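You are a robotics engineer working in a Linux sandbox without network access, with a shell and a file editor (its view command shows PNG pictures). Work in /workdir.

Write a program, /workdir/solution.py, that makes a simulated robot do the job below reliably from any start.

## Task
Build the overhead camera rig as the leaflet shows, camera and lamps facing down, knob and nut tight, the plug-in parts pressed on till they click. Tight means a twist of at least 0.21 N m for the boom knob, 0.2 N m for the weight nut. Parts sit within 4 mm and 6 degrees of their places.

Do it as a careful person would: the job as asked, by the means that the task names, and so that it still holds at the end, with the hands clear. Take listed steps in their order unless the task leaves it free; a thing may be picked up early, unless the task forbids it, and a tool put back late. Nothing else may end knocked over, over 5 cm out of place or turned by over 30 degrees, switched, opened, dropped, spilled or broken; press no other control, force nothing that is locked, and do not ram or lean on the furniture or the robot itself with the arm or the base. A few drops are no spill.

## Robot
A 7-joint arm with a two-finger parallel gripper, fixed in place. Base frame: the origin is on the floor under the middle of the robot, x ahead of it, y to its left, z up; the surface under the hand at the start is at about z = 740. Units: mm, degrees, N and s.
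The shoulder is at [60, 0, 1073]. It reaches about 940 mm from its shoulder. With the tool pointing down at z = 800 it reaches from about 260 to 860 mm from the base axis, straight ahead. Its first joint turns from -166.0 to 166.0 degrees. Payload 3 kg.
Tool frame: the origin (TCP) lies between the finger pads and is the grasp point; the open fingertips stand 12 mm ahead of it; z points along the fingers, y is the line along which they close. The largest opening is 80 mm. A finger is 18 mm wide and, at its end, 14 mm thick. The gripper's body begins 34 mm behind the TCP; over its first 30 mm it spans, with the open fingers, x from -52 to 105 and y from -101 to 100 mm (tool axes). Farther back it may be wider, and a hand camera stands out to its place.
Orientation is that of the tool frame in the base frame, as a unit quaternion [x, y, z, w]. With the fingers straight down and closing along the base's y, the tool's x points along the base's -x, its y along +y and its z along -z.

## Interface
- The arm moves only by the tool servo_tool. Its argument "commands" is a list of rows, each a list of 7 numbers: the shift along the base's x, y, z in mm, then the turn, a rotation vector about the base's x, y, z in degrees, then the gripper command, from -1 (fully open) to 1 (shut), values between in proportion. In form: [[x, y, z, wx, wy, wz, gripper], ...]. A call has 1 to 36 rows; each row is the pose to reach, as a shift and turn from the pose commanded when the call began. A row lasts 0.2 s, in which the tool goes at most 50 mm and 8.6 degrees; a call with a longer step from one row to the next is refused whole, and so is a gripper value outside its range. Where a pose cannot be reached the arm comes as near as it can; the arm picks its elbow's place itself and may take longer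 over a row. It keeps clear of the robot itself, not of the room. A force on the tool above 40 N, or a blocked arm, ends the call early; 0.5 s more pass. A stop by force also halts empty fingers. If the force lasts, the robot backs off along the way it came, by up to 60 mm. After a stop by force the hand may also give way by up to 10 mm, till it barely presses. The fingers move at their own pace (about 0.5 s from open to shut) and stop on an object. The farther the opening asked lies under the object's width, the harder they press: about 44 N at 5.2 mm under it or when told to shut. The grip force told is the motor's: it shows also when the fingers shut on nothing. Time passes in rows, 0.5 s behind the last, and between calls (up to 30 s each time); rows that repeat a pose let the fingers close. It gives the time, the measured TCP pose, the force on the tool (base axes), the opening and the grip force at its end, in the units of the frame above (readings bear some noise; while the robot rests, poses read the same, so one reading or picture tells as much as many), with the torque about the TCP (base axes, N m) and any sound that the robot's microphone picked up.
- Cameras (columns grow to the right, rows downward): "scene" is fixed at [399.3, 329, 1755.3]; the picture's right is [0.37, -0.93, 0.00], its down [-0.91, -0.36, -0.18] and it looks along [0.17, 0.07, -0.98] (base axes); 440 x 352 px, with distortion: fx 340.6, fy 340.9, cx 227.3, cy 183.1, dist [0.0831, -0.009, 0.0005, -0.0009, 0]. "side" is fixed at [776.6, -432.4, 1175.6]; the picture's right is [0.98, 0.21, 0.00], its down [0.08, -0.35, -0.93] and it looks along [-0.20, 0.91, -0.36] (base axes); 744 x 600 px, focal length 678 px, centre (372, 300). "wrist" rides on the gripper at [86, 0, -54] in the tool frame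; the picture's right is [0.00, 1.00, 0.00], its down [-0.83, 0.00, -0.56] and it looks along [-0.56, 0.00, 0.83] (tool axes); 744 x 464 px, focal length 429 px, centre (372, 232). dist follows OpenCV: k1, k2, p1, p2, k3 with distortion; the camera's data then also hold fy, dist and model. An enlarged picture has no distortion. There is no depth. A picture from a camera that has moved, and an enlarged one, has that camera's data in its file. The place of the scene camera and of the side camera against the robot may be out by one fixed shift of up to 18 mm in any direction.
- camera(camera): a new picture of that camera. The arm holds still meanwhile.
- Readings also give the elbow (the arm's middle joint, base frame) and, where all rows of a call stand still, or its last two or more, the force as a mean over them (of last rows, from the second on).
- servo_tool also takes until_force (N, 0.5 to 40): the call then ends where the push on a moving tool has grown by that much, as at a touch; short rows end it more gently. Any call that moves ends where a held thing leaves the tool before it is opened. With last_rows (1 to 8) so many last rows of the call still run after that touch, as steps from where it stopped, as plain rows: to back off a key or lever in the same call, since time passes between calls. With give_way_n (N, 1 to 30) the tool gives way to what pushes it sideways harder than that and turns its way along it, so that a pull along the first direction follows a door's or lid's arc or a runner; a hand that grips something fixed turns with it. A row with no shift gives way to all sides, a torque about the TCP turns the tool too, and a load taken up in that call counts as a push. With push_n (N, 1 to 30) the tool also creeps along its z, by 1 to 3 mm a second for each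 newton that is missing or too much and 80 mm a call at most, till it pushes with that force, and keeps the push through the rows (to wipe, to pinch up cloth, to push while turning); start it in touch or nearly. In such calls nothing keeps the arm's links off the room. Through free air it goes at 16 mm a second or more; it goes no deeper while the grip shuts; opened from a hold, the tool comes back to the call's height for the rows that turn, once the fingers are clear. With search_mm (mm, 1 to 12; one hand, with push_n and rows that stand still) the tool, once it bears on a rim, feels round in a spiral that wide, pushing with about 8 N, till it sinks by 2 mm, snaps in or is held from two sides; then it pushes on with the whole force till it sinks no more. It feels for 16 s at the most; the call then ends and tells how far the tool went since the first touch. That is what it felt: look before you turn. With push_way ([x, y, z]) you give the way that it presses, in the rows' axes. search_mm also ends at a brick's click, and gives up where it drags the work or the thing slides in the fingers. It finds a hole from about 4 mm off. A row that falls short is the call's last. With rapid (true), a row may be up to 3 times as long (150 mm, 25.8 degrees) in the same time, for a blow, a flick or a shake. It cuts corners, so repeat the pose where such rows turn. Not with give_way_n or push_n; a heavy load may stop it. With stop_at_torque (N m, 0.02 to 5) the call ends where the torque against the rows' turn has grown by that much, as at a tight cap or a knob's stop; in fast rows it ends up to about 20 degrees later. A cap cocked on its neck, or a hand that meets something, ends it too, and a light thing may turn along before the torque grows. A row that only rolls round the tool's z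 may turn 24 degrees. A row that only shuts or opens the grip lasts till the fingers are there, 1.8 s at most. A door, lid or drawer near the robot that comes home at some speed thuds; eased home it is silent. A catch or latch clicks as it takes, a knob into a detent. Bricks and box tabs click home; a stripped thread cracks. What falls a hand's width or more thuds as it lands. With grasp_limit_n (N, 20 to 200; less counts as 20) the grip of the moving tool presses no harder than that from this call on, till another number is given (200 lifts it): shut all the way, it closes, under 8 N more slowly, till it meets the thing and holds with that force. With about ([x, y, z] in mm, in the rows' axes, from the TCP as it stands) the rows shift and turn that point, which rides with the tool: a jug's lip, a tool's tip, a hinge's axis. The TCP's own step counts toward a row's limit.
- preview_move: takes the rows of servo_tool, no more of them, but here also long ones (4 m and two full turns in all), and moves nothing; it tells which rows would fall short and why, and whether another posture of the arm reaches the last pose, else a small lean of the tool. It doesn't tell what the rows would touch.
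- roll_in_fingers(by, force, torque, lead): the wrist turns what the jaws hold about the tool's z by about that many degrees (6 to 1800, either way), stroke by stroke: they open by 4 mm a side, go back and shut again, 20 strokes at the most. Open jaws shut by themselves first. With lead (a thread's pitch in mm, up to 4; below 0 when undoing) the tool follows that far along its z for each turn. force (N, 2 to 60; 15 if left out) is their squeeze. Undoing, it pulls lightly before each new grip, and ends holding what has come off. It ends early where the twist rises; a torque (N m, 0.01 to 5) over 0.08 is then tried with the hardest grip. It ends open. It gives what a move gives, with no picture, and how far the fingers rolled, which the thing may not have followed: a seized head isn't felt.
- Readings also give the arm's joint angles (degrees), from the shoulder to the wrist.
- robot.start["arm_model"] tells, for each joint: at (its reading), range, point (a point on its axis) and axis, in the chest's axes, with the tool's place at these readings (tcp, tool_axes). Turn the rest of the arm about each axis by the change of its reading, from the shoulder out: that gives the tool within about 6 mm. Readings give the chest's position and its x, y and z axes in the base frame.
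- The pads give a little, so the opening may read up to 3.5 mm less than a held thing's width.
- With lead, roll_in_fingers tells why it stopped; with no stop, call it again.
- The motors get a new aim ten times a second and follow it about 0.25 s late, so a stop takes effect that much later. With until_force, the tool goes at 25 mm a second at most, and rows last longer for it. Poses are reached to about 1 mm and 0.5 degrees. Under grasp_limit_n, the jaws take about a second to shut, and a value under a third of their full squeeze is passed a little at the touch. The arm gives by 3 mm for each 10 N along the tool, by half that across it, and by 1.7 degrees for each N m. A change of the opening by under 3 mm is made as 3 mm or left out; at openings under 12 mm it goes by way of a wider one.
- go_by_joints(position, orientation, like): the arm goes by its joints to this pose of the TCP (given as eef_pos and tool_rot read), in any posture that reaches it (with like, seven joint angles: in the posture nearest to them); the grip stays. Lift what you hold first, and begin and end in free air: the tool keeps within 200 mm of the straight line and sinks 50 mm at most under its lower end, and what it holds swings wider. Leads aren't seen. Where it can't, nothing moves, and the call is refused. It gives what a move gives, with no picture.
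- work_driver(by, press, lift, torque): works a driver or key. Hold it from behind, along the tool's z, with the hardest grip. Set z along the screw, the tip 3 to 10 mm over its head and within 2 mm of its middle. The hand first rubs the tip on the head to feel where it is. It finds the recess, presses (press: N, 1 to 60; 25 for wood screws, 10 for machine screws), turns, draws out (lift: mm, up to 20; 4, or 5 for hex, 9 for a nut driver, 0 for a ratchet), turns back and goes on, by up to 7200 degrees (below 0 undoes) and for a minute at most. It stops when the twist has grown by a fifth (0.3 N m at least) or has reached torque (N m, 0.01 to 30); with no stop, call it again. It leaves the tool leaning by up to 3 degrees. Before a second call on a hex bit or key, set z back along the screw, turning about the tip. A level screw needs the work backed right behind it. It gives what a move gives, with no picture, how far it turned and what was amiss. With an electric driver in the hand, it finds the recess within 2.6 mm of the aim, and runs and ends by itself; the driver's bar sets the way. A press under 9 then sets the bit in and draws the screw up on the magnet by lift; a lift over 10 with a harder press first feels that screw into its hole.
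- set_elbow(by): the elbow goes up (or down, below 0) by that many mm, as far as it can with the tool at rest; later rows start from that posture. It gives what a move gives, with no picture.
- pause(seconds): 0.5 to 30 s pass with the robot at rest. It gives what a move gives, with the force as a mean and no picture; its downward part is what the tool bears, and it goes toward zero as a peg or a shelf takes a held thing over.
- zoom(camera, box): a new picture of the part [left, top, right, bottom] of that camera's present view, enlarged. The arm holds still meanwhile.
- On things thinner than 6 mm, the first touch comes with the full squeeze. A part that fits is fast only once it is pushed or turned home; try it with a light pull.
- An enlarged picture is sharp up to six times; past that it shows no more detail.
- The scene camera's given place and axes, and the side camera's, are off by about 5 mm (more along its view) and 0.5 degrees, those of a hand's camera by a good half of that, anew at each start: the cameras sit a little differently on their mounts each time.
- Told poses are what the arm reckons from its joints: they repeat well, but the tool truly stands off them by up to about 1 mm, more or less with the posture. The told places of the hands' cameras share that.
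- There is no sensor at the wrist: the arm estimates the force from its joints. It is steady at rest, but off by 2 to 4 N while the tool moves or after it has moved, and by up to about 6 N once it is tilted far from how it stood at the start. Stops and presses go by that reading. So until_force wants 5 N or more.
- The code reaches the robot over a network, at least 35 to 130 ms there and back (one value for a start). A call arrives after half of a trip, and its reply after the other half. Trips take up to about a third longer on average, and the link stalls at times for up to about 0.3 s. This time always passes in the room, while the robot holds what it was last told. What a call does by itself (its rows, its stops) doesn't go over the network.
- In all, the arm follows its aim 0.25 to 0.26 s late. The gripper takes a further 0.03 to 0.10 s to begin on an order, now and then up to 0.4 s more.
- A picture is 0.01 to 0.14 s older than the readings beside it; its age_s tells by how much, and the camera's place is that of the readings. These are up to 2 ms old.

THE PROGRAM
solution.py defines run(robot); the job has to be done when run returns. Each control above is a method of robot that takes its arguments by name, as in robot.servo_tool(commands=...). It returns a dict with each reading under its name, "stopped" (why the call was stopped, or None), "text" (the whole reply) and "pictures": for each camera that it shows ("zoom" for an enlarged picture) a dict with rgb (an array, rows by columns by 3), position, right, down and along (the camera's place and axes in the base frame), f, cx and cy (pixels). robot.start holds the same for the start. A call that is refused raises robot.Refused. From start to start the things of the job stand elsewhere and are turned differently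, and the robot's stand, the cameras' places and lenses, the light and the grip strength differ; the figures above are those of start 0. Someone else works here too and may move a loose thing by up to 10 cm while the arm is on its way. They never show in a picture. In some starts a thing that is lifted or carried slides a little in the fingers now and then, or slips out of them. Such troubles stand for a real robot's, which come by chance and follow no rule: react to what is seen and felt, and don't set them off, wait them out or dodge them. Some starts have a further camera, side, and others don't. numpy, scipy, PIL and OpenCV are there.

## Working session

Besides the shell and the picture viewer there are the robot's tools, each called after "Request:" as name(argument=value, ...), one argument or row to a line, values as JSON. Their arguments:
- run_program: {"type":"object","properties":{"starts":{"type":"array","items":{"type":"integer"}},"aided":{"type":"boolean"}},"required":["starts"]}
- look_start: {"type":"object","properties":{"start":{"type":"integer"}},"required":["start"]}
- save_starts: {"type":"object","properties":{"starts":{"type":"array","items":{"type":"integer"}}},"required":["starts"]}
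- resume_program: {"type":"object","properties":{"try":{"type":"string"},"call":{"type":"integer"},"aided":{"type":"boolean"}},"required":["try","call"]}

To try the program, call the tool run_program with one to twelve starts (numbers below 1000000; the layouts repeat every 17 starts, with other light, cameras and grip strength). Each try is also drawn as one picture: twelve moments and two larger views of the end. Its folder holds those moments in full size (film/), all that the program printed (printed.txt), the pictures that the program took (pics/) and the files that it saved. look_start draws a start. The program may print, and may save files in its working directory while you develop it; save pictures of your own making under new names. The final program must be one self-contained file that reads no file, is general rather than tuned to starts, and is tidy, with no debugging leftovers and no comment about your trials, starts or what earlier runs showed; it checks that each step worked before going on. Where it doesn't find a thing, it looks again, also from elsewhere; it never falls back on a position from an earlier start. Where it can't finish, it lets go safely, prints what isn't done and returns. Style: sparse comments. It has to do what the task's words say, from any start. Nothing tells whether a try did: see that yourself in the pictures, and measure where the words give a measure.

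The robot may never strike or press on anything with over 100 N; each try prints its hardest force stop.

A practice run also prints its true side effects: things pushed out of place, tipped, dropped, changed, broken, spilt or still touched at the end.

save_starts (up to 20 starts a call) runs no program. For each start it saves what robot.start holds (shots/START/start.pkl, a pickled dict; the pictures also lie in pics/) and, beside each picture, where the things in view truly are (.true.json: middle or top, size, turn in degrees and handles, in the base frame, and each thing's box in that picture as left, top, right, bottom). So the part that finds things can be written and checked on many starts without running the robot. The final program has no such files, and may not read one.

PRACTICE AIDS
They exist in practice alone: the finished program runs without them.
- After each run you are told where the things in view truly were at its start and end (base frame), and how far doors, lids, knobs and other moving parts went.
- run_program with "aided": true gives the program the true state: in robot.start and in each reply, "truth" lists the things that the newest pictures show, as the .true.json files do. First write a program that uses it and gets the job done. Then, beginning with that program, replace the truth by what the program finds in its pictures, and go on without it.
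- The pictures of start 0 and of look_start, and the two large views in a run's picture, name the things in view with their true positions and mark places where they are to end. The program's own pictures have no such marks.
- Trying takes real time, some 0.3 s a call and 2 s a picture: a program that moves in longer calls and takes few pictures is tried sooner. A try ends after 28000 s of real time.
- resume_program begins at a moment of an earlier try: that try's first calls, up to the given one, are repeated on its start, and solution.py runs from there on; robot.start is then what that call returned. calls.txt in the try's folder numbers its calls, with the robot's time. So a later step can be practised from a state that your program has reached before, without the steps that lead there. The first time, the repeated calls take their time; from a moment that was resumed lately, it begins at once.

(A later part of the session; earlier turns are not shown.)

```bash
cd /workdir && cat dev/h_map.py dev/i_plan.py
```

```text
def landmarks(views):
    """Points in the room that are recognised in two of the views."""
    sift, seen, points = cv2.SIFT_create(contrastThreshold=0.02), [], [np.zeros((0, 3))]
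    for view in views:
        keys, looks = sift.detectAndCompute(view.rgb[..., 1].copy(), 1 - view.cover(view.blinds, 4))
        if len(keys) > 2:
            rays = np.c_[(np.array([key.pt for key in keys]) - view.centre) / view.f, np.ones(len(keys))]
            seen.append((view.eye, unit(rays @ view.camera[:3, :3].T), looks))
    for (eye, rays, looks), (eye2, rays2, looks2) in itertools.combinations(seen, 2):
        pairs = cv2.BFMatcher().knnMatch(looks, looks2, 2)
        pairs = np.array([(m.queryIdx, m.trainIdx) for m, n in pairs if m.distance < 0.8 * n.distance], int)
        a, b = rays[pairs.reshape(-1, 2)[:, 0]], rays2[pairs.reshape(-1, 2)[:, 1]]
        n = np.cross(a, b)
        wide = np.linalg.norm(n, axis=1) + 1e-9
        far = np.sum(np.cross(eye2 - eye, b) * n, axis=1) / wide ** 2
        good = (np.abs(n @ (eye2 - eye)) < 3 * wide) & (wide > 0.12) & (far > 150) & (far < 900)
        points.append((eye + far[:, None] * a)[good])
    return np.vstack(points)


def find_leaflet(views, table):
    """The pose of the leaflet's foot (x along it, y to its back), its width and its slant."""
    P, rng, best = landmarks(views), np.random.default_rng(0), []
    P = P[(P[:, 2] > table + 15) & (P[:, 2] < table + 330)]
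    for a, b, c in P[rng.integers(len(P), size=(600, 3))] if len(P) > 30 else ():
        normal = unit(np.cross(b - a, c - a))
        on = P[np.abs((P - a) @ normal) < 5]
        if 0.1 < abs(normal[2]) < 0.5 and len(on) > len(best):
            best = on
    if len(best) < 30:
        return None
    middle = np.median(best, axis=0)
    best = best[np.linalg.norm(best - middle, axis=1) < 280]
    normal = np.linalg.svd(best - best.mean(axis=0), full_matrices=False)[2][2]
    back = unit(-normal * np.sign(normal[2]) * (1, 1, 0))
    along, slant = np.cross(back, Z), np.arcsin(abs(normal[2]))
    up = np.cos(slant) * Z + np.sin(slant) * back
    foot = best.mean(axis=0) - up * (best[:, 2].mean() - table) / up[2]
    strip = foot - 400 * along + 8 * up, 2 * along, 4 * up, (400, 6)
    layers = uncovered(views, [])
    wood = sum(view.flatten(view.paints[-1] * free, *strip) for view, free in layers).sum(axis=0)
    wood /= 1 + sum(view.flatten(free, *strip) for view, free in layers).sum(axis=0)
    spots = (best - foot) @ along
    ends = []
    for side, end in zip((-1, 1), np.percentile(spots, (1, 99))):
        beyond = np.arange(end, end + 90 * side, 2 * side).clip(-398, 398)
        ends.append(beyond[np.argmax(np.r_[wood[(beyond[:-1] / 2 + 200).astype(int)] > 0.5, True])])
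    return pose(foot + np.mean(ends) * along, np.c_[along, back, Z]), ends[1] - ends[0], np.degrees(slant)


class Bench:
    """The table top, what is bare of it, and the fixed things on it."""

    CELL, SIZE = 5.0, 320

    def __init__(self, height, centre):
        self.height, self.centre, self.boards, self.walls, self.bulk = height, centre, [], [], []
        self.corner = np.r_[centre[:2] - self.CELL * self.SIZE / 2, 0]
        self.bare = self.clutter = np.zeros((self.SIZE,) * 2, bool)

    def add_leaflet(self, foot, width, slant):
        board = Shape(Block(width, (0, 6), (0, 305)), step=8), foot @ pose(R=turn(X, -slant))
        stand = Shape(Block(width, (10, 95), (0, 20)), step=8), foot
        back = foot[:3, 1]
        self.boards, self.walls = [board, stand], [[*-back, back @ foot[:3, 3] + 125]]
        self.bulk = [np.c_[apply(T, shape.cloud), np.full(len(shape.cloud), 4)] for shape, T in self.boards]

    def chart(self, views, things):
        """Mark where the views show bare wood, and where something else that is not one of the things."""
        plane = self.corner + self.height * Z, self.CELL * X, self.CELL * Y, (self.SIZE,) * 2
        layers = uncovered(views, [*things, *self.boards])
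        seen = np.array([view.flatten(cv2.erode(free, np.ones((5, 5))), *plane) > 0.99 for view, free in layers])
        wood = np.array([view.flatten(view.paints[-1], *plane) > 0.3 for view in views]) & seen
        self.bare = wood.sum(axis=0) > 0.6 * seen.sum(axis=0)
        clutter = (seen.any(axis=0) & ~wood.any(axis=0)).astype(np.uint8)
        self.clutter = cv2.morphologyEx(clutter, cv2.MORPH_OPEN, np.ones((4, 4))) > 0
        for thing in things:
            self.claim(*thing)

    def cells(self, mask):
        return self.corner + self.CELL * np.argwhere(mask)[:, ::-1] @ np.eye(2, 3) + self.height * Z

    def claim(self, shape, T):
        """The table round a known part is no clutter."""
        tree = cKDTree(apply(T, shape.cloud)[:, :2])
        far = tree.query(self.cells(np.ones_like(self.bare))[:, :2], distance_upper_bound=40)[0]
        self.clutter = self.clutter & (far.reshape(self.bare.shape) > 30)
        self.bare = self.bare | (far.reshape(self.bare.shape) < 12)

    def room(self, things, planes=()):
        rim = self.clutter & (cv2.erode(self.clutter.astype(np.uint8), np.ones((3, 3))) == 0)
        rim[::3, ::3] = self.clutter[::3, ::3]
        P = self.cells(rim)
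        clutter = [np.c_[P + height * Z, np.zeros(len(P))] for height in (12, 32)]
        return Room(things, self.bulk + clutter, [[0, 0, 1, -self.height], *self.walls, *planes])

    def spots(self):
        """A grid of places on the bare table, and a function that tells how far the table is bare round a place."""
        bare = cv2.morphologyEx(self.bare.astype(np.uint8), cv2.MORPH_CLOSE, np.ones((4, 4))) & ~self.clutter
        far = cv2.distanceTransform(bare.astype(np.uint8), cv2.DIST_L2, 5) * self.CELL
        lattice = np.zeros_like(self.bare)
        lattice[::4, ::4] = True

        def inland(P):
            i, j = np.moveaxis(np.round((P - self.corner) / self.CELL).astype(int).clip(0, self.SIZE - 1), -1, 0)[:2]
            return far[j, i]

        return self.cells(lattice & (far > 30)), inland


def calibrated(mount, base, views, table, doubt):
    """The camera's pose on the hand that brings the sightings of the base together."""
    rows, misses = [np.diag(1 / np.array([2, 2, 2, 0.25, 0.25, 0.25, 20, 20, doubt]))], [np.zeros(9)]
    misses[0][8] = (table - base[2, 3]) / doubt
    middle = apply(base, 20 * Z)
    for view in views:
        D, score = fit([(BASE.shape, base)], [view], (5, 5, 5, 0.01, 0.01, 2), sigmas=(4, 2, 1, 0.6))
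        if score > 0.4 and view.sees(apply(base, BASE.shape.corners)).mean() > 0.9:
            R, ray = view.tool[:3, :3], middle - view.eye
            weight = (np.eye(3) - 0.6 * np.outer(unit(ray), unit(ray))) * 600 / np.linalg.norm(ray)
            rows.append(weight @ np.c_[-R, np.radians(np.cross(ray, R.T).T), np.eye(3)])
            misses.append(weight @ (apply(D, middle) - middle))
    x = np.linalg.lstsq(np.vstack(rows), np.concatenate(misses), rcond=None)[0]
    log("calibration", len(rows), x, (np.vstack(rows) @ x - np.concatenate(misses))[9:].std())  # DEV
    return nudged(mount, x[:6], mount[:3, 3])


RANDOM = np.random.default_rng(0)


def grid(spans, step, most):
    lines = [np.linspace(lo, hi, min(most, int((hi - lo) / step) // 2 * 2 + 1)) for lo, hi in spans]
    return np.array(list(itertools.product(*lines)))


@functools.cache
def holds(kind):
    """The tool's poses in a part's frame that grip it, with their widths, costs and a number for each bearing."""
    found = []
    for rank, (axis, width, *spans) in enumerate(kind.grips):
        plane, y = np.delete(np.eye(3), axis, axis=0), np.eye(3)[axis]
        origin = y * kind.shape.middle
        face = grid(spans, 1, 31) @ plane + origin
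        tcps = grid([(lo - 10.5, hi + 10.5) for lo, hi in spans], 1.4, 25) @ plane + origin
        for angle, flip in itertools.product(np.radians(np.arange(0, 360, 15)), (1, -1)):
            z = np.array([np.cos(angle), np.sin(angle)]) @ plane
            R = np.c_[np.cross(flip * y, z), flip * y, z]
            u, w = ((face @ way) - (tcps @ way)[:, None] for way in (R[:, 0], z))
            touch = (np.abs(u) < 8.5) & (w > -8.5) & (w < 11.5)
            share = touch / (touch.sum(axis=1, keepdims=True) + 1e-9)
            mean_u, mean_w = (share * u).sum(axis=1), (share * w).sum(axis=1)
            length = np.sqrt(12 * np.abs((share * (u ** 2 + w ** 2)).sum(axis=1) - mean_u ** 2 - mean_w ** 2))
            own = kind.shape.cloud[::3] @ R - (tcps @ R)[:, None]
            fouls = np.any((own[..., 2] < -31) & (np.abs(own[..., 0]) < 25), axis=1)
            cost = 30 / (length + 0.1) + np.abs(mean_u) / 3 + np.abs(mean_w) / 8 + 1.5 * (rank > 0)
            cost += np.linalg.norm(tcps[:, :2], axis=1) / (1 if kind.soft else 12) + 3 * (R[2] @ unit(EYE) > 0.9)
            bearing = len(found) and found[-1][3] + 1
            found += [(pose(tcps[i], R), width, cost[i], bearing) for i in np.flatnonzero((length > 5.5) & ~fouls)]
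    return [np.array(column) for column in zip(*found)]


def lean_cost(degrees):
    return degrees / 25 + (degrees / 45) ** 3


@dataclasses.dataclass
class Stance:
    """How the hand stands at a part: back leads the open hand away, lift the loaded one."""

    T: np.ndarray
    load: Load
    opening: float
    back: np.ndarray
    lift: float
    q: np.ndarray
    cost: float

    @property
    def tool(self):
        return self.T @ self.load.hold


class Stand:
    """The poses that a part may have at one end of a move, among other things; a seat has a lead.

    whim adds chance to the costs, so that a move that failed is planned otherwise the next time.
    """

    def __init__(self, chain, bench, kind, poses, others, lead=None, whim=0):
        self.chain, self.bench, self.kind, self.lead, self.whim = chain, bench, kind, lead, whim
        self.poses = np.array([T @ S for T in poses for S in kind.alike()])
        self.room = bench.room(others)

    def rough_costs(self):
        """For each pose and hold the cost of the hand's lean; infinite where the hand is too low."""
        H, widths = holds(self.kind)[:2]
        floors, index = np.unique(self.poses[:, 2].round(3), axis=0, return_inverse=True)
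        costs = []
        for floor in floors - (0, 0, 0, self.bench.height):
            planes = floor @ H
            leaning = lean(-planes[:, :3])
            ok = (leaning < 78) & (planes[:, 3] > 13)
            ok[ok] = hand(int(widths.max()) + 8).above(planes[ok]) > -0.05
            costs.append(np.where(ok, lean_cost(leaning), np.inf))
        costs = np.array(costs, np.float32)[index.ravel()]
        if self.lead:
            costs[:, np.linalg.norm(H[:, :2, 3], axis=1) > 110] = np.inf
            costs[:, Hull(finger_boxes(40), self.kind.skirt).above(H[:, 2]) < -0.05] = np.inf
            if self.kind.joint == "screw":
                costs[:, (H[:, 2, 2] > -0.99) | (np.linalg.norm(H[:, :2, 3], axis=1) > 0.1)] = np.inf
        return costs

    def stance(self, T, load):
        """The stance for one pose and hold, or None."""
        tool = T @ load.hold
        free = ((q, s) for q, s in self.chain.postures(tool) if self.room.spare_round(self.chain.forward(q)[1]) > 2)
        q, strain = next(free, (None, None))
        if q is None:
            return None
        if self.lead and self.kind.joint == "screw":
            if min(self.room.spare(hand(int(load.width) + 8), tool @ S) for S in self.kind.alike(30)) < -2:
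                return None
        own = apply(inv(load.hold), self.kind.shape.cloud)

        def spare(shift, opening, held=None):
            moved = shifted(tool, shift)
            there, strain = self.chain.posture(moved, q, 5)
            if strain > 14 or np.abs(there - q).max() > 40:
                return -1
            return self.room.spare_for(moved, self.chain.forward(there)[1], opening, held)

        def leaves(shift, opening):
            return spare(shift, opening) >= 0 and hand(opening).spare(own - shift @ tool[:3, :3]) > -0.5

        lift = (self.lead or 12) + 8
        if spare(lift * Z, load.width, load) < 0:
            if self.lead or min(spare(lift * Z, load.width), spare(50 * Z, load.width, load)) < 0:
                return None
            lift = 50
        for clear in (4,) if self.lead else (7, 4):
            opening = int(min(load.width + 2 * clear, 80))
            room = spare(0 * Z, opening)
            for back in (-tool[:3, 2], Z) if room > -0.05 else ():
                if all(leaves(far * back, opening) for far in (60, 30, 12, 0)):
                    cost = strain / 2 + lean_cost(lean(-tool[:3, 2])) + 2 * max(1 - room / 6, 0)
                    return Stance(T, load, opening, 60 * back, lift, q, cost + (clear < 7 and not self.lead))
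        return None

    def best(self, load):
        """The cheapest stance for a hold, or None."""
        tools, hull = self.poses @ load.hold, hand(int(min(load.width + 8, 80)))
        easy = np.full(len(tools), np.inf)
        for i, tool in enumerate(tools):
            low = hull.above(tool[2] - (0, 0, 0, self.bench.height)) < -0.05
            if tool[2, 2] < -0.15 and not low and self.room.spare(hull, tool) > -0.05:
                easy[i] = self.chain.posture(tool)[1] / 2 + lean_cost(lean(-tool[:3, 2]))
        chance, best, best_cost = self.whim * RANDOM.random(len(tools)), None, np.inf
        for i in np.argsort(easy + chance):
            if easy[i] + chance[i] >= best_cost - 0.3:
                break
            stance = self.stance(self.poses[i], load)
            if stance and stance.cost + chance[i] < best_cost:
                best, best_cost = stance, stance.cost + chance[i]
        return best


def transfer(*stands, patience=12):
    """The cheapest stances, one at each stand, that share a hold; None if there are none."""
    kind = stands[0].kind
    H, widths, costs, bearings = holds(kind)
    costs = costs + stands[0].whim * RANDOM.random(bearings.max() + 1)[bearings]
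    least = costs + sum(stand.rough_costs().min(axis=0) for stand in stands)
    tried, best, best_cost = {}, None, np.inf
    for i in np.argsort(least):
        if least[i] >= best_cost - 0.5 or (best and patience < 2):
            break
        alike = tried.setdefault(bearings[i], [])
        if len(alike) > 2 or any(np.linalg.norm(H[i, :3, 3] - p) < 4 for p in alike):
            continue
        alike.append(H[i, :3, 3])
        patience -= bool(best)
        stances = []
        for stand in stands:
            stances.append(stand.best(Load(kind, H[i], widths[i])))
            if not stances[-1]:
                break
        else:
            cost = costs[i] + sum(stance.cost for stance in stances)
            if cost < best_cost:
                best, best_cost = stances, cost
    return best


def roomy_sites(bench, shoulder, things):
    """Poses for the rig's base, the best first: well on the table and out of the arm's way to the things."""
    P, inland = bench.spots()
    P = P[(inland(P) > 90) & (np.abs(np.linalg.norm((P - shoulder)[:, :2], axis=1) - 550) < 150)]
    cloud = np.vstack([apply(T, shape.corners) for shape, T in things])[:, :2]
    lanes = cKDTree(np.vstack([cloud + far * unit(shoulder[:2] - cloud) for far in range(0, 250, 40)]))
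    P = P[cKDTree(cloud).query(P[:, :2])[0] > 100]
    yaws = np.radians(np.arange(0, 360, 15))
    outline = np.array([[0, 0, 0], [-90, 0, 0], [70, 0, 0], [145, 70, 0], [145, -70, 0]])
    F = P[:, None, None] + outline @ spins(Z, yaws).transpose(0, 2, 1)
    reach = np.abs(np.linalg.norm((F - shoulder)[..., :2], axis=-1) - 550).max(axis=2)
    mark = lanes.query(F[..., :2])[0].clip(0, 150).mean(axis=2) + inland(F).min(axis=2).clip(0, 160)
    mark = mark - (reach - 140).clip(0) - 0.1 * np.linalg.norm(P[:, :2] - cloud.mean(axis=0), axis=1)[:, None]
    sites = []
    while len(sites) < 5 and mark.max(initial=-np.inf) > -np.inf:
        i, k = np.unravel_index(mark.argmax(), mark.shape)
        sites.append(pose(P[i], spins(Z, yaws[k])))
        mark[np.ix_(np.linalg.norm(P - P[i], axis=1) < 100, np.cos(yaws - yaws[k]) > 0)] = -np.inf
    return sites


def parking_spots(bench, shoulder, things, kind, near):
    """A few free places on the table that are easy to reach."""
    P, inland = bench.spots()
    cloud = np.vstack([apply(T, shape.cloud) for shape, T in things])
    radius = min(kind.shape.radius, 60)
    room = cKDTree(cloud[:, :2]).query(P[:, :2])[0] - radius
    high = cKDTree(np.vstack([cloud[cloud[:, 2] > bench.height + 70, :2], shoulder[:2]])).query(P[:, :2])[0]
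    reach = np.abs(np.linalg.norm((P - shoulder)[:, :2], axis=1) - 540)
    mark = room.clip(0, 90) + high.clip(0, 200) / 2 + inland(P).clip(0, 150) / 2 - (reach - 60).clip(0)
    mark -= 0.1 * np.linalg.norm(P - near, axis=1)
    mark[(room < 20) | (inland(P) < radius + 30)] = -np.inf
    spots = []
    while len(spots) < 4 and mark.max(initial=-np.inf) > -np.inf:
        spots.append(P[mark.argmax()])
        mark[np.linalg.norm(P - spots[-1], axis=1) < 90] = -np.inf
    return spots


def waypoints(chain, ends, trail):
    """Sets of postures that may lie on a way between two others, the plainest first."""
    near = list(trail)
    for q in ends:
        T = chain.forward(q)[0]
        inward = unit((chain.shoulder - T[:3, 3]) * (1, 1, 0))
        high, aside = max(chain.shoulder[2] + 90 - T[2, 3], 20) * Z, np.cross(inward, Z)
        ways = [50 * Z, 120 * Z, high, -70 * T[:3, 2], -160 * T[:3, 2], 70 * inward + 50 * Z, 120 * inward + high,
                60 * aside + 50 * Z, -60 * aside + 50 * Z]
        home = pose(chain.shoulder + 100 * Z - 430 * inward, np.c_[inward, aside, -Z])
        options = [chain.posture(shifted(T, way), q, 8) for way in ways] + [chain.posture(home)]
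        near += [there for there, strain in options if strain < 14]
    yield near
    for _ in range(3):
        about = [q + RANDOM.normal(0, 5, 7) * RANDOM.uniform(0.3, 3) - (0, 5, 0, 0, 0, 0, 0) for q in ends * 25]
        high = ends[0] + RANDOM.random((20, 7)) * (ends[1] - ends[0]) - np.outer(RANDOM.uniform(10, 45, 20), np.eye(7)[1])
        near = near + [q for q in (*about, *high) if chain.strain(q) < 14]
        yield near


def find_way(chain, room, ends, opening, load, trail):
    """Postures between which the arm can swing to a goal, each with the speed that the room there allows."""
    tools, speeds = [chain.forward(q)[0] for q in ends], {}
    given = np.array([min(12, room.spare_for(*chain.forward(q), opening, load)) - 1 for q in ends])

    def speed(a, b, length):
        n, pace = int(length + np.abs(a - b).max()) // 12 + 2, 1.0
        for s in (1, 0, *RANDOM.permutation(np.arange(1, n)) / n):
            T, balls = chain.forward(a + s * (b - a))
            far = np.array([sum(gap(T, end)) for end in tools])
            spare = room.spare_for(T, balls, opening, load)
            near_self = np.linalg.norm((T[:3, 3] - chain.shoulder)[:2]) < 250
            if near_self or T[2, 2] > -0.1 or spare < min(8, *(given + 0.08 * (far - 250).clip(0))):
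                return 0
            pace = pace if spare > min(11, *(given + 0.15 * far)) else 0.3
        return pace

    usable = functools.cache(lambda *q: speed(np.array(q), np.array(q), 0))
    for points in waypoints(chain, ends, trail):
        nodes = np.array(ends + [q for q in points if usable(*q)])
        spots = np.array([chain.forward(q)[0][:3, 3] for q in nodes])
        lengths = np.linalg.norm(spots - spots[:, None], axis=2) + np.abs(nodes - nodes[:, None]).max(axis=2)
        while len(speeds) < 1500:
            costs = lengths + 90
            for leg, pace in speeds.items():
                costs[leg] = costs[leg] / pace ** 2 if pace else np.inf
            far, before = dijkstra(costs, indices=1, return_predecessors=True)
            if far[0] == np.inf:
                break
            way = [0]
            while way[-1] != 1:
                way.append(before[way[-1]])
            legs = list(zip(way, way[1:]))
            new = [leg for leg in legs if leg not in speeds]
            if not new:
                return [(nodes[leg[1]], speeds[leg]) for leg in legs]
            for a, b in {new[0], new[-1]}:
                speeds[a, b] = speeds[b, a] = speed(nodes[a], nodes[b], lengths[a, b])
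    return []


class Part:
    """A place in the rig, and the pose of the thing that is meant for it (None while unknown)."""

    def __init__(self, kind, parent=None, at=(0, 0, 0), lead=0):
        self.kind, self.parent, self.at, self.lead = kind, parent, at, lead
        self.T, self.last, self.fast = None, None, kind.joint == "loose"
        self.built = self.perched = self.missing = self.blocked = False

    def lose(self, near):
        self.T, self.last, self.built, self.perched = None, near.copy(), False, False

    @property
    def item(self):
        return self.kind.shape, self.T

    @property
    def seat(self):
        return self.parent.T @ pose(self.at)


def parts_list():
    """The parts in the leaflet's order; the lead is how far each slides into its seat."""
    base = Part(BASE)
    thick = Part(THICK, base, (0, 0, 20), 21)
    thin = Part(THIN, thick, (0, 0, 85), 19)
    boom = Part(BOOM, thin, (0, 0, 79.8), 32)
    camera = Part(CAMERA, boom, (135, 0, -8.1), 23)
    microphone = Part(MICROPHONE, boom, (62, 0, 13.6), 11)
    return [
        base, thick, thin, boom, Part(KNOB, thin, (0, 0, 99.6), 13),
        *(Part(WEIGHT, boom, (-70, 0, 13.6 + 10 * k), 42 - 10 * k) for k in range(3)),
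        Part(NUT, boom, (-70, 0, 43.6), 12), camera, Part(BATTERY, camera, (0, 0, 38), 5),
        *(Part(LAMP, boom, (135, side * 62, -2.2), 14) for side in (1, -1)),
        microphone, Part(WINDSHIELD, microphone, (0, 0, 30), 18)]


def assembled(parts, site):
    """The parts' poses in the finished rig."""
    poses = {parts[0]: site}
    for part in parts[1:]:
        poses[part] = poses[part.parent] @ pose(part.at)
    return poses


def effort(chain, bench, parts, site, limit):
    """How much work it is to build at a site, up to a limit, and the parts that would be out of reach there."""
    now, blocked, total = {part: part.T for part in parts}, [], 0
    for part, seat in assembled(parts, site).items():
        T, now[part] = now[part], None
        if part.parent and total < limit:
            others = [(p.kind.shape, U) for p, U in now.items() if U is not None]
            source = [] if T is None else [Stand(chain, bench, part.kind, [T], others)]
            target = Stand(chain, bench, part.kind, [seat], others, part.lead)
            stances = transfer(*source, target, patience=1)
            if stances:
                total += sum(stance.cost for stance in stances) / 8
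            elif not transfer(target, patience=1):
                total += 100
            elif transfer(*source, patience=1):
                total += 3
            else:
                present = [p.item for p in parts if p.T is not None and p is not part]
                total += 3 if transfer(Stand(chain, bench, part.kind, [T], present), patience=1) else 10
                blocked.append(part)
        now[part] = seat
    return total, blocked
```

```bash
cd /workdir && cat dev/j_eyes.py dev/z_dev.py dev/x_drop.py
```

```text
TABLE = 740.0
# The share of a model's edges that the pictures must bear out.
AGREE = 0.42
# Turn from the middle, distance and outward lean of the hand for looking over the table.
NEAR_ROW, FAR_ROW = [(-18, 400, -12), (18, 400, -12)], [(20, 520, 5), (0, 520, 5), (-20, 520, 5)]
FURTHER_ROWS = [[(-42, 500, 0), (-40, 380, -20), (0, 370, -28)], [(40, 380, -20), (42, 500, 0), (8, 620, -15)]]


class Scout:
    """Moves the arm about and keeps track of where things are."""

    def __init__(self, robot):
        self.arm, self.parts = Arm(robot), parts_list()
        self.chain, self.base, self.charted, self.trail = self.arm.chain, self.parts[0], False, []
        scene = camera_of(robot.start["pictures"]["scene"])
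        self.bench = Bench(TABLE, scene[:3, 3] + scene[:3, 2] * (TABLE - scene[2, 3]) / scene[2, 2])

    def things(self, *without):
        return [part.item for part in self.parts if part.T is not None and part not in without]

    def rig(self, *without):
        return [part.item for part in self.parts if part.built and part not in without]

    def bearing(self, point):
        return np.degrees(np.arctan2(*(point - self.chain.shoulder)[1::-1]))

    def room(self):
        headroom = [] if self.charted else [[0, 0, 1, -self.bench.height - 125]]
        return self.bench.room(self.things(), headroom)

    def look(self):
        view = self.arm.look()
        if self.arm.load:
            view.blinds.append((self.arm.load.kind.shape, view.tool @ inv(self.arm.load.hold)))
        return view

    def travel(self, tool, like=None):
        """Go through free air to a pose, or close to it."""
        arm = self.arm
        goal, strain = self.chain.posture(tool, like, 5)
        way = strain < 20 and find_way(self.chain, self.room(), [arm.q, goal], arm.opening, arm.load, self.trail)
        if not way:
            raise NoWay("there is no free way for the arm")
        self.trail = [arm.q, *(q for q, _ in way)]
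        for q, speed in way:
            for share in np.arange(np.abs(q - arm.q)[:3].max() // 45 + 1, 0, -1):
                step = arm.q + (q - arm.q) / share
                arm.swing(step, speed)
                if np.abs(arm.q - step).max() > 10:
                    arm.repose(step)
        if max(gap(arm.tool, tool)) > 1.5:
            log("travel off", np.round(gap(arm.tool, tool), 1), arm.q, goal)  # DEV
            arm.line(tool)

    def look_from(self, tools, like=None):
        """Views from those of the poses that the arm gets to."""
        views = []
        for tool in tools:
            try:
                self.travel(tool, like)
            except NoWay:
                continue
            views.append(self.look())
        return views

    def overlook(self, stations, middle):
        tools = []
        if not self.arm.load:
            self.arm.open(0)
        for swing, far, outward in stations:
            R = turn(Z, self.bearing(middle) + swing)
            height = 410 + (self.arm.load.kind.shape.radius if self.arm.load else 0)
            spot = np.r_[self.chain.shoulder[:2], self.bench.height + height] + far * R[:, 0]
            tools.append(pose(spot, R @ turn(Y, -outward) @ DOWN))
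        return self.look_from(tools)

    def circle(self, point, angles, distances=(230, 290, 360)):
        """Views of a point from several sides, each given by a turn and an outward lean of the hand."""
        room, tools = self.room(), []
        for swing, outward in angles:
            for share, far in itertools.product((1, 0.6), distances):
                R = turn(Z, self.bearing(point) + swing * share) @ turn(Y, -outward) @ DOWN
                tool = pose(point - R @ apply(self.arm.mount, far * Z), R)
                q, strain = self.chain.posture(tool)
                if strain < 8 and room.spare_for(*self.chain.forward(q), self.arm.opening, self.arm.load) > 12:
                    tools.append(tool)
                    break
        return self.look_from(tools)

    def identify(self, kind, views, tumbled=False):
        """Give the parts of a kind whose places are unknown the best sightings in the views."""
        wanted = [part for part in self.parts if part.kind is kind and part.T is None]
        others, rests, found = self.things() + self.bench.boards, kind.rests if tumbled else kind.rests[:1], []
        for k, rest in enumerate(rests if wanted else ()):
            rest = shifted(rest, self.bench.height * Z)
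            seen = sight(kind, [rest], views, others, self.bench.centre, len(wanted) + 2)
            if tumbled and self.base.T is not None:
                raised = sight(kind, [shifted(rest, 20 * Z)], views, [i for i in others if i[0] is not BASE.shape],
                               self.bench.centre, 3, "black")
                seen += [(m, T) for m, T in raised if gap(T @ pose(kind.shape.middle), self.base.T)[0] < 75]
            found += [(mark - 0.03 * (k > 0), T) for mark, T in seen]
        log("identify", kind.name, sorted((round(m, 2) for m, T in found), reverse=True)[:5])  # DEV
        for mark, T in sorted(found, key=lambda f: -f[0]):
            inner = kind.shape.middle + 0.35 * (kind.shape.cloud - kind.shape.middle)
            taken = any(shape.depth(apply(inv(U) @ T, inner)).max() > 0 for shape, U in self.things())
            if wanted and mark > 0.38 and not taken:
                part = wanted.pop(0)
                part.T, part.missing = T, False
                self.bench.claim(kind.shape, T)

    def survey(self):
        """Find the leaflet and the parts, and learn how the camera sits on the hand."""
        arm, bench, views, leaflet = self.arm, self.bench, [], None
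        arm.line(shifted(arm.tool, max(bench.height + 410 - arm.tool[2, 3], 0) * Z), 40)
        for stations in (NEAR_ROW + FAR_ROW, *FURTHER_ROWS):
            views += self.overlook(stations, bench.centre)
            if not bench.boards and (leaflet := find_leaflet(views[2:], bench.height)):
                bench.add_leaflet(*leaflet)
            self.identify(BASE, views)
            if leaflet and self.base.T is not None:
                break
        else:
            raise Trouble("the leaflet or the base is not to be seen")
        close = self.circle(apply(self.base.T, 20 * Z), [(-75, -10), (0, -30), (0, 8), (75, -10)])
        self.calibrate(views, close, 2.0)
        for kind in (BOOM, THICK, CAMERA, KNOB, BATTERY, WINDSHIELD, WEIGHT, LAMP, NUT, MICROPHONE, THIN):
            self.identify(kind, views)
        bench.chart(views, self.things())
        for part in self.parts:
            if part.T is None and not part.missing:
                self.search(part)
        self.charted = True
        rise = self.touch_table() - bench.height
        bench.height += rise
        for part in self.parts:
            part.T = None if part.T is None else shifted(part.T, rise * Z)
        self.calibrate(views, close, 0.3)

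    def calibrate(self, views, close, doubt):
        for _ in range(2):
            self.base.T = polish(BASE, self.base.T, close or views, [], (3, 1.5, 0.7), range(0, 90, 10))[1]
            self.arm.mount = calibrated(self.arm.mount, self.base.T, views + close, self.bench.height, doubt)
            for view in views + close:
                view.remount(self.arm.mount)

    def touch_table(self):
        """The table's height as the fingertips feel it."""
        arm = self.arm
        for spot in parking_spots(self.bench, self.chain.shoulder, self.things(), CAMERA, self.base.T[:3, 3]):
            tool = pose(spot + 12 * Z, turn(Z, self.bearing(spot)) @ DOWN)
            q = self.chain.posture(tool)[0]
            if q is not None and self.room().spare_for(shifted(tool, 8 * Z), self.chain.forward(q)[1], 0) > 5:
                self.travel(shifted(tool, 25 * Z))
                arm.line(shifted(tool, 7 * Z), 5)
                arm.line(shifted(tool, -8 * Z), 0.6, until_force=6)
                height, touched = arm.tool[2, 3] - 12, arm.stopped
                log("table", height, arm.force, touched)  # DEV
                arm.line(shifted(tool, 40 * Z))
                if touched and abs(height - self.bench.height) < 5:
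                    return height
        return self.bench.height

    def search(self, part):
        """Look round a part's last place, then over the whole table, till it is seen."""
        views = []
        for stations in (None, NEAR_ROW + FAR_ROW, *FURTHER_ROWS):
            if stations:
                views += self.overlook(stations, self.bench.centre)
            elif part.last is not None:
                spot = np.r_[part.last[:2], self.bench.height]
                views += self.circle(spot, [(-60, -5), (0, -25), (60, -5)], (330, 400, 470))
            if views:
                if self.base.built and self.track(views, 16) < AGREE and stations:
                    self.find_rig(views)
                self.refresh(views)
                lost = [p for p in self.parts if p.T is None]
                for kind in dict.fromkeys(p.kind for p in lost):
                    self.identify(kind, views, tumbled=True)
                for found in lost:
                    if found.T is not None and found is not self.base:
                        self.study(found)
            if part.T is not None:
                return
        for other in self.parts:
            other.missing = other.T is None

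    def study(self, part):
        """See from close by how a part lies that may have tumbled."""
        shape, near = part.kind.shape, 110 + 1.5 * part.kind.shape.radius
        views = self.circle(apply(part.T, shape.middle), [(-65, 5), (0, 5), (65, 5)], near + np.r_[0, 50, 120, 200])
        if len(views) > 1:
            T, edge = attitude(part.kind, part.T, views, self.things(part))
            height = apply(T, shape.corners)[:, 2].min() - self.bench.height
            log("study", part.kind.name, round(edge, 2), T[2, :3], round(height, 1), apply(T, shape.middle))  # DEV
            part.T = shifted(T, -height * Z * (height < 2))
            if edge < 0.3:
                part.lose(apply(T, shape.middle))

    def find_rig(self, views):
        """Find the base anew, and with it all that is built on it."""
        base = self.base
        others = [p.item for p in self.parts if p.T is not None and not p.built] + self.bench.boards
        found = sight(BASE, [shifted(BASE.rests[0], self.bench.height * Z)], views, others, self.bench.centre)
        mark, T = max(found, key=lambda f: f[0], default=(0, None))
        if mark > 0.3:
            self.shift_rig(nearest_alike(BASE, T, base.T) @ inv(base.T))
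            self.bench.claim(*base.item)
        self.track(views, 40)

    def confirm_rig(self, views):
        if self.track(views) < AGREE + 0.1 and self.track(views, 16) < AGREE:
            self.find_rig(self.overlook(NEAR_ROW + FAR_ROW, self.bench.centre))
            raise Trouble("the rig is not where it was")

    def shift_rig(self, D):
        for part in self.parts:
            if part.built or part.perched:
                part.T = D @ part.T

    def refresh(self, views, *without):
        """Forget the places of loose parts that should show in the views and don't."""
        for part in self.parts:
            if part.T is not None and not (part.built or part.perched) and part not in without:
                others, kind = self.things(part), part.kind
                shown = [v for v in views if v.sees(apply(part.T, kind.shape.corners), others).mean() > 0.85]
                if shown:
                    edge, T = polish(kind, part.T, shown, others, (2, 1))
                    paint = match(kind, T, uncovered(shown, others))
                    if edge * np.sqrt(paint) < 0.27 and edge < 0.7:
                        log("gone", kind.name, edge, paint)  # DEV
                        part.lose(part.T[:3, 3])

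    def track(self, views, doubt=0):
        """Fit the rig, which may have turned by some degrees, to the views; gives the share of edges that agree."""
        fits = []
        for angle in range(-doubt, doubt + 1, 8) if self.rig() else ():
            start = nudged(np.eye(4), np.r_[0, 0, 0, 0, 0, angle], self.base.T[:3, 3])
            sigmas = (6, 3, 1.5, 0.8) if doubt else (2.5, 1.2, 0.6)
            D, score = fit([(s, start @ T) for s, T in self.rig()], views, (3, 3, 0.5, 0.05, 0.05, 2), (), sigmas)
            fits.append((score - abs(angle) / 1000, D @ start))
        score, D = max(fits, key=lambda f: f[0], default=(0, None))
        log("track", round(score, 2), D is None or np.round(gap(D @ self.base.T, self.base.T), 1))  # DEV
        if score > AGREE:
            self.shift_rig(D)
        return score

    def examine(self, part, views):
        """Fit a part that is not built in to close views."""
        kind, others = part.kind, self.things(part)
        if part.perched:
            D, edge = fit([part.item], views, (2, 2, 2, 3, 3, 4), others, (2, 1, 0.5))
            T = D @ part.T
        else:
            lying = abs(part.T[2, 2]) < 0.7
            turns = [0] + [-10, 10] * bool(lying or kind.symmetry) + [180] * bool(lying and kind.shape.size[2] > 45)
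            edge, T = polish(kind, part.T, views, others, (3, 1.5, 0.7, 0.4), turns)
        paint = match(kind, T, uncovered(views, others))
        log("examine", kind.name, round(edge, 2), round(paint, 2), np.round(gap(T, part.T), 1))  # DEV
        if edge < (0.3 if paint > 0.3 else 0.6):
            part.lose(part.T[:3, 3])
            raise Trouble(f"the {kind.name} is not where it was")
        part.T = nearest_alike(kind, T, part.T)

    def gauge(self, views):
        """Measure how the held part sits in the fingers."""
        load = self.arm.load
        views = [view.at(np.eye(4)) for view in views]
        for view in views:
            del view.blinds[1:]
        shape, about = load.kind.shape, (np.zeros(3), 250)
        T = np.diag([1, min((self.arm.opening + 1) / shape.size[1], 1) if load.kind.soft else 1, 1, 1]) @ inv(load.hold)
        D, firm = fit([(shape, T)], views, (0.8, 0.4, 0.3, 0.3, 0.8, 0.6), (), (1, 0.5, 0.3), within=about)
        down = unit(-self.arm.tool[2, :3] * (1, 0, 1))
        best, axes = (firm + 0.06, D), np.c_[np.cross(Y, down), Y, down]
        for slide, swing in ((0, 0), (4, 0), (8, 0), (14, 0), (2, -9), (2, 9)):
            start = nudged(np.eye(4), np.r_[slide * down, 0, swing, 0], np.zeros(3))
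            slack = (0.5, 0.3, 2, 0.5, 1, 1) if load.kind.soft else (3, 0.5, 3, 0.5, 6, 1)
            D, score = fit([(shape, start @ T)], views, slack, (), (2, 1, 0.5, 0.3), axes, about)
            best = max(best, (score, D @ start), key=lambda b: b[0])
        log("gauge", round(firm, 2), round(best[0], 2), best[1][:3, 3], rotvec(best[1]))  # DEV
        if best[0] > AGREE + 0.08:
            load.hold = load.hold @ inv(best[1])
        elif best[0] < AGREE - 0.06 and not load.kind.soft:
            load.astray = True
            raise Trouble(f"the {load.kind.name} has turned in the fingers")

    def lookouts(self, view, tool, q, point, target):
        """Two poses near the given one, turned the same, from which a target's edges near a point show well."""
        side, room, options = unit(tool[:3, 1] * (1, 1, 0)), self.room(), []
        for ahead, aside, up in itertools.product((-35, 0, 35), (-50, -25, 0, 25, 50), (8, 35)):
            T = shifted(tool, ahead * np.cross(side, Z) + aside * side + up * Z)
            there, strain = self.chain.posture(T, q, 5)
            if strain < 12 and room.spare_for(*self.chain.forward(there), self.arm.opening, self.arm.load) > 3:
                moved = view.at(T)
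                P = moved.edges(*target.item, self.rig(target))[0]
                shown = np.exp(-np.sum((P - point) ** 2, axis=1) / 35 ** 2).sum()
                options.append((shown / np.linalg.norm(moved.eye - point), unit(moved.eye - point), T))
        if not options:
            return [tool]
        first = max(options, key=lambda o: o[0])
        second = max(options, key=lambda o: o[0] * min(np.linalg.norm(o[1] - first[1]), 0.45))
        return sorted((first[2], second[2]), key=lambda T: gap(T, self.arm.tool)[0])


import pickle, time, traceback
from PIL import Image
np.set_printoptions(precision=1, suppress=True, linewidth=200)
LOG = open("log.txt", "w")
DEV = dict(n=0, t=0, job=None, truth={})
def log(*a): print(f"{DEV['t']:.0f}|{DEV['n']}", *a, file=LOG, flush=True)
_note, _look, _init, _run = Arm.note, Scout.look, Scout.__init__, run
def note(self, reply):
    _note(self, reply); DEV["t"] = reply["time"]; DEV["tail"] = reply.get("fingers rolled"); DEV["text"] = " ".join(str(reply.get("text", ""))[:330].split())
    if reply.get("heard") or self.stopped and "push" not in self.stopped and "force" not in self.stopped: log("  reply", str(self.stopped)[:90], reply.get("heard"))
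def look(self):
    v = _look(self); DEV["n"] += 1; name = f"v{DEV['n']:03d}"
    Image.fromarray(v.rgb).save(name + ".jpg", quality=97)
    L = self.arm.load
    pickle.dump(dict(f=v.f, cx=v.centre[0] + .5, cy=v.centre[1] + .5, tool=v.tool, mount=v.mount, opening=self.arm.opening, q=self.arm.q,
        load=L and (L.kind.name, L.hold), parts=[(p.T, p.built) for p in self.parts], table=self.bench.height, flags=[(p.perched, p.fast, 0) for p in self.parts]), open(name + ".pkl", "wb"))
    return v
def init(self, robot): _init(self, robot); DEV["job"] = self
Arm.note, Scout.look, Scout.__init__ = note, look, init
def run(robot):
    try: _run(robot)
    except Exception: log(traceback.format_exc()); print("CRASH", traceback.format_exc()[-300:])
    pickle.dump({k: v for k, v in vars(DEV["job"].bench).items() if k != "boards"}, open("bench.pkl", "wb"))
    log("END cpu", round(time.process_time()))


_fetch, _call = Builder.fetch, Arm.call
DROP = dict(rng=None, seen=set(), armed=False)
def fetch(self, part):
    DROP["rng"] = DROP["rng"] or np.random.default_rng(int(abs(self.arm.told_mount[0, 3]) * 1000 + abs(self.base.T[0, 3])))
    stance = _fetch(self, part)
    if stance and part not in DROP["seen"]:
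        DROP["seen"].add(part); DROP["armed"] = DROP["rng"].random() < 0.3
    return stance
def call(self, control, **a):
    if DROP["armed"] and self.load and control == "servo_tool" and len(a["commands"]) > 5:
        rng, rows = DROP["rng"], a["commands"]; k = int(rng.integers(2, min(len(rows), 18)))
        a["commands"] = rows[:k] + [r[:6] + [max(1 - (self.opening + 12) / 40, -1)] for r in (rows + rows[-1:] * 3)[k:k + 3]]
        name, self.load, DROP["armed"] = self.load.kind.name, None, False
        _call(self, control, **a); self.shift()
        raise Trouble(f"TEST DROP {name}")
    return _call(self, control, **a)
Builder.fetch, Arm.call = fetch, call
```

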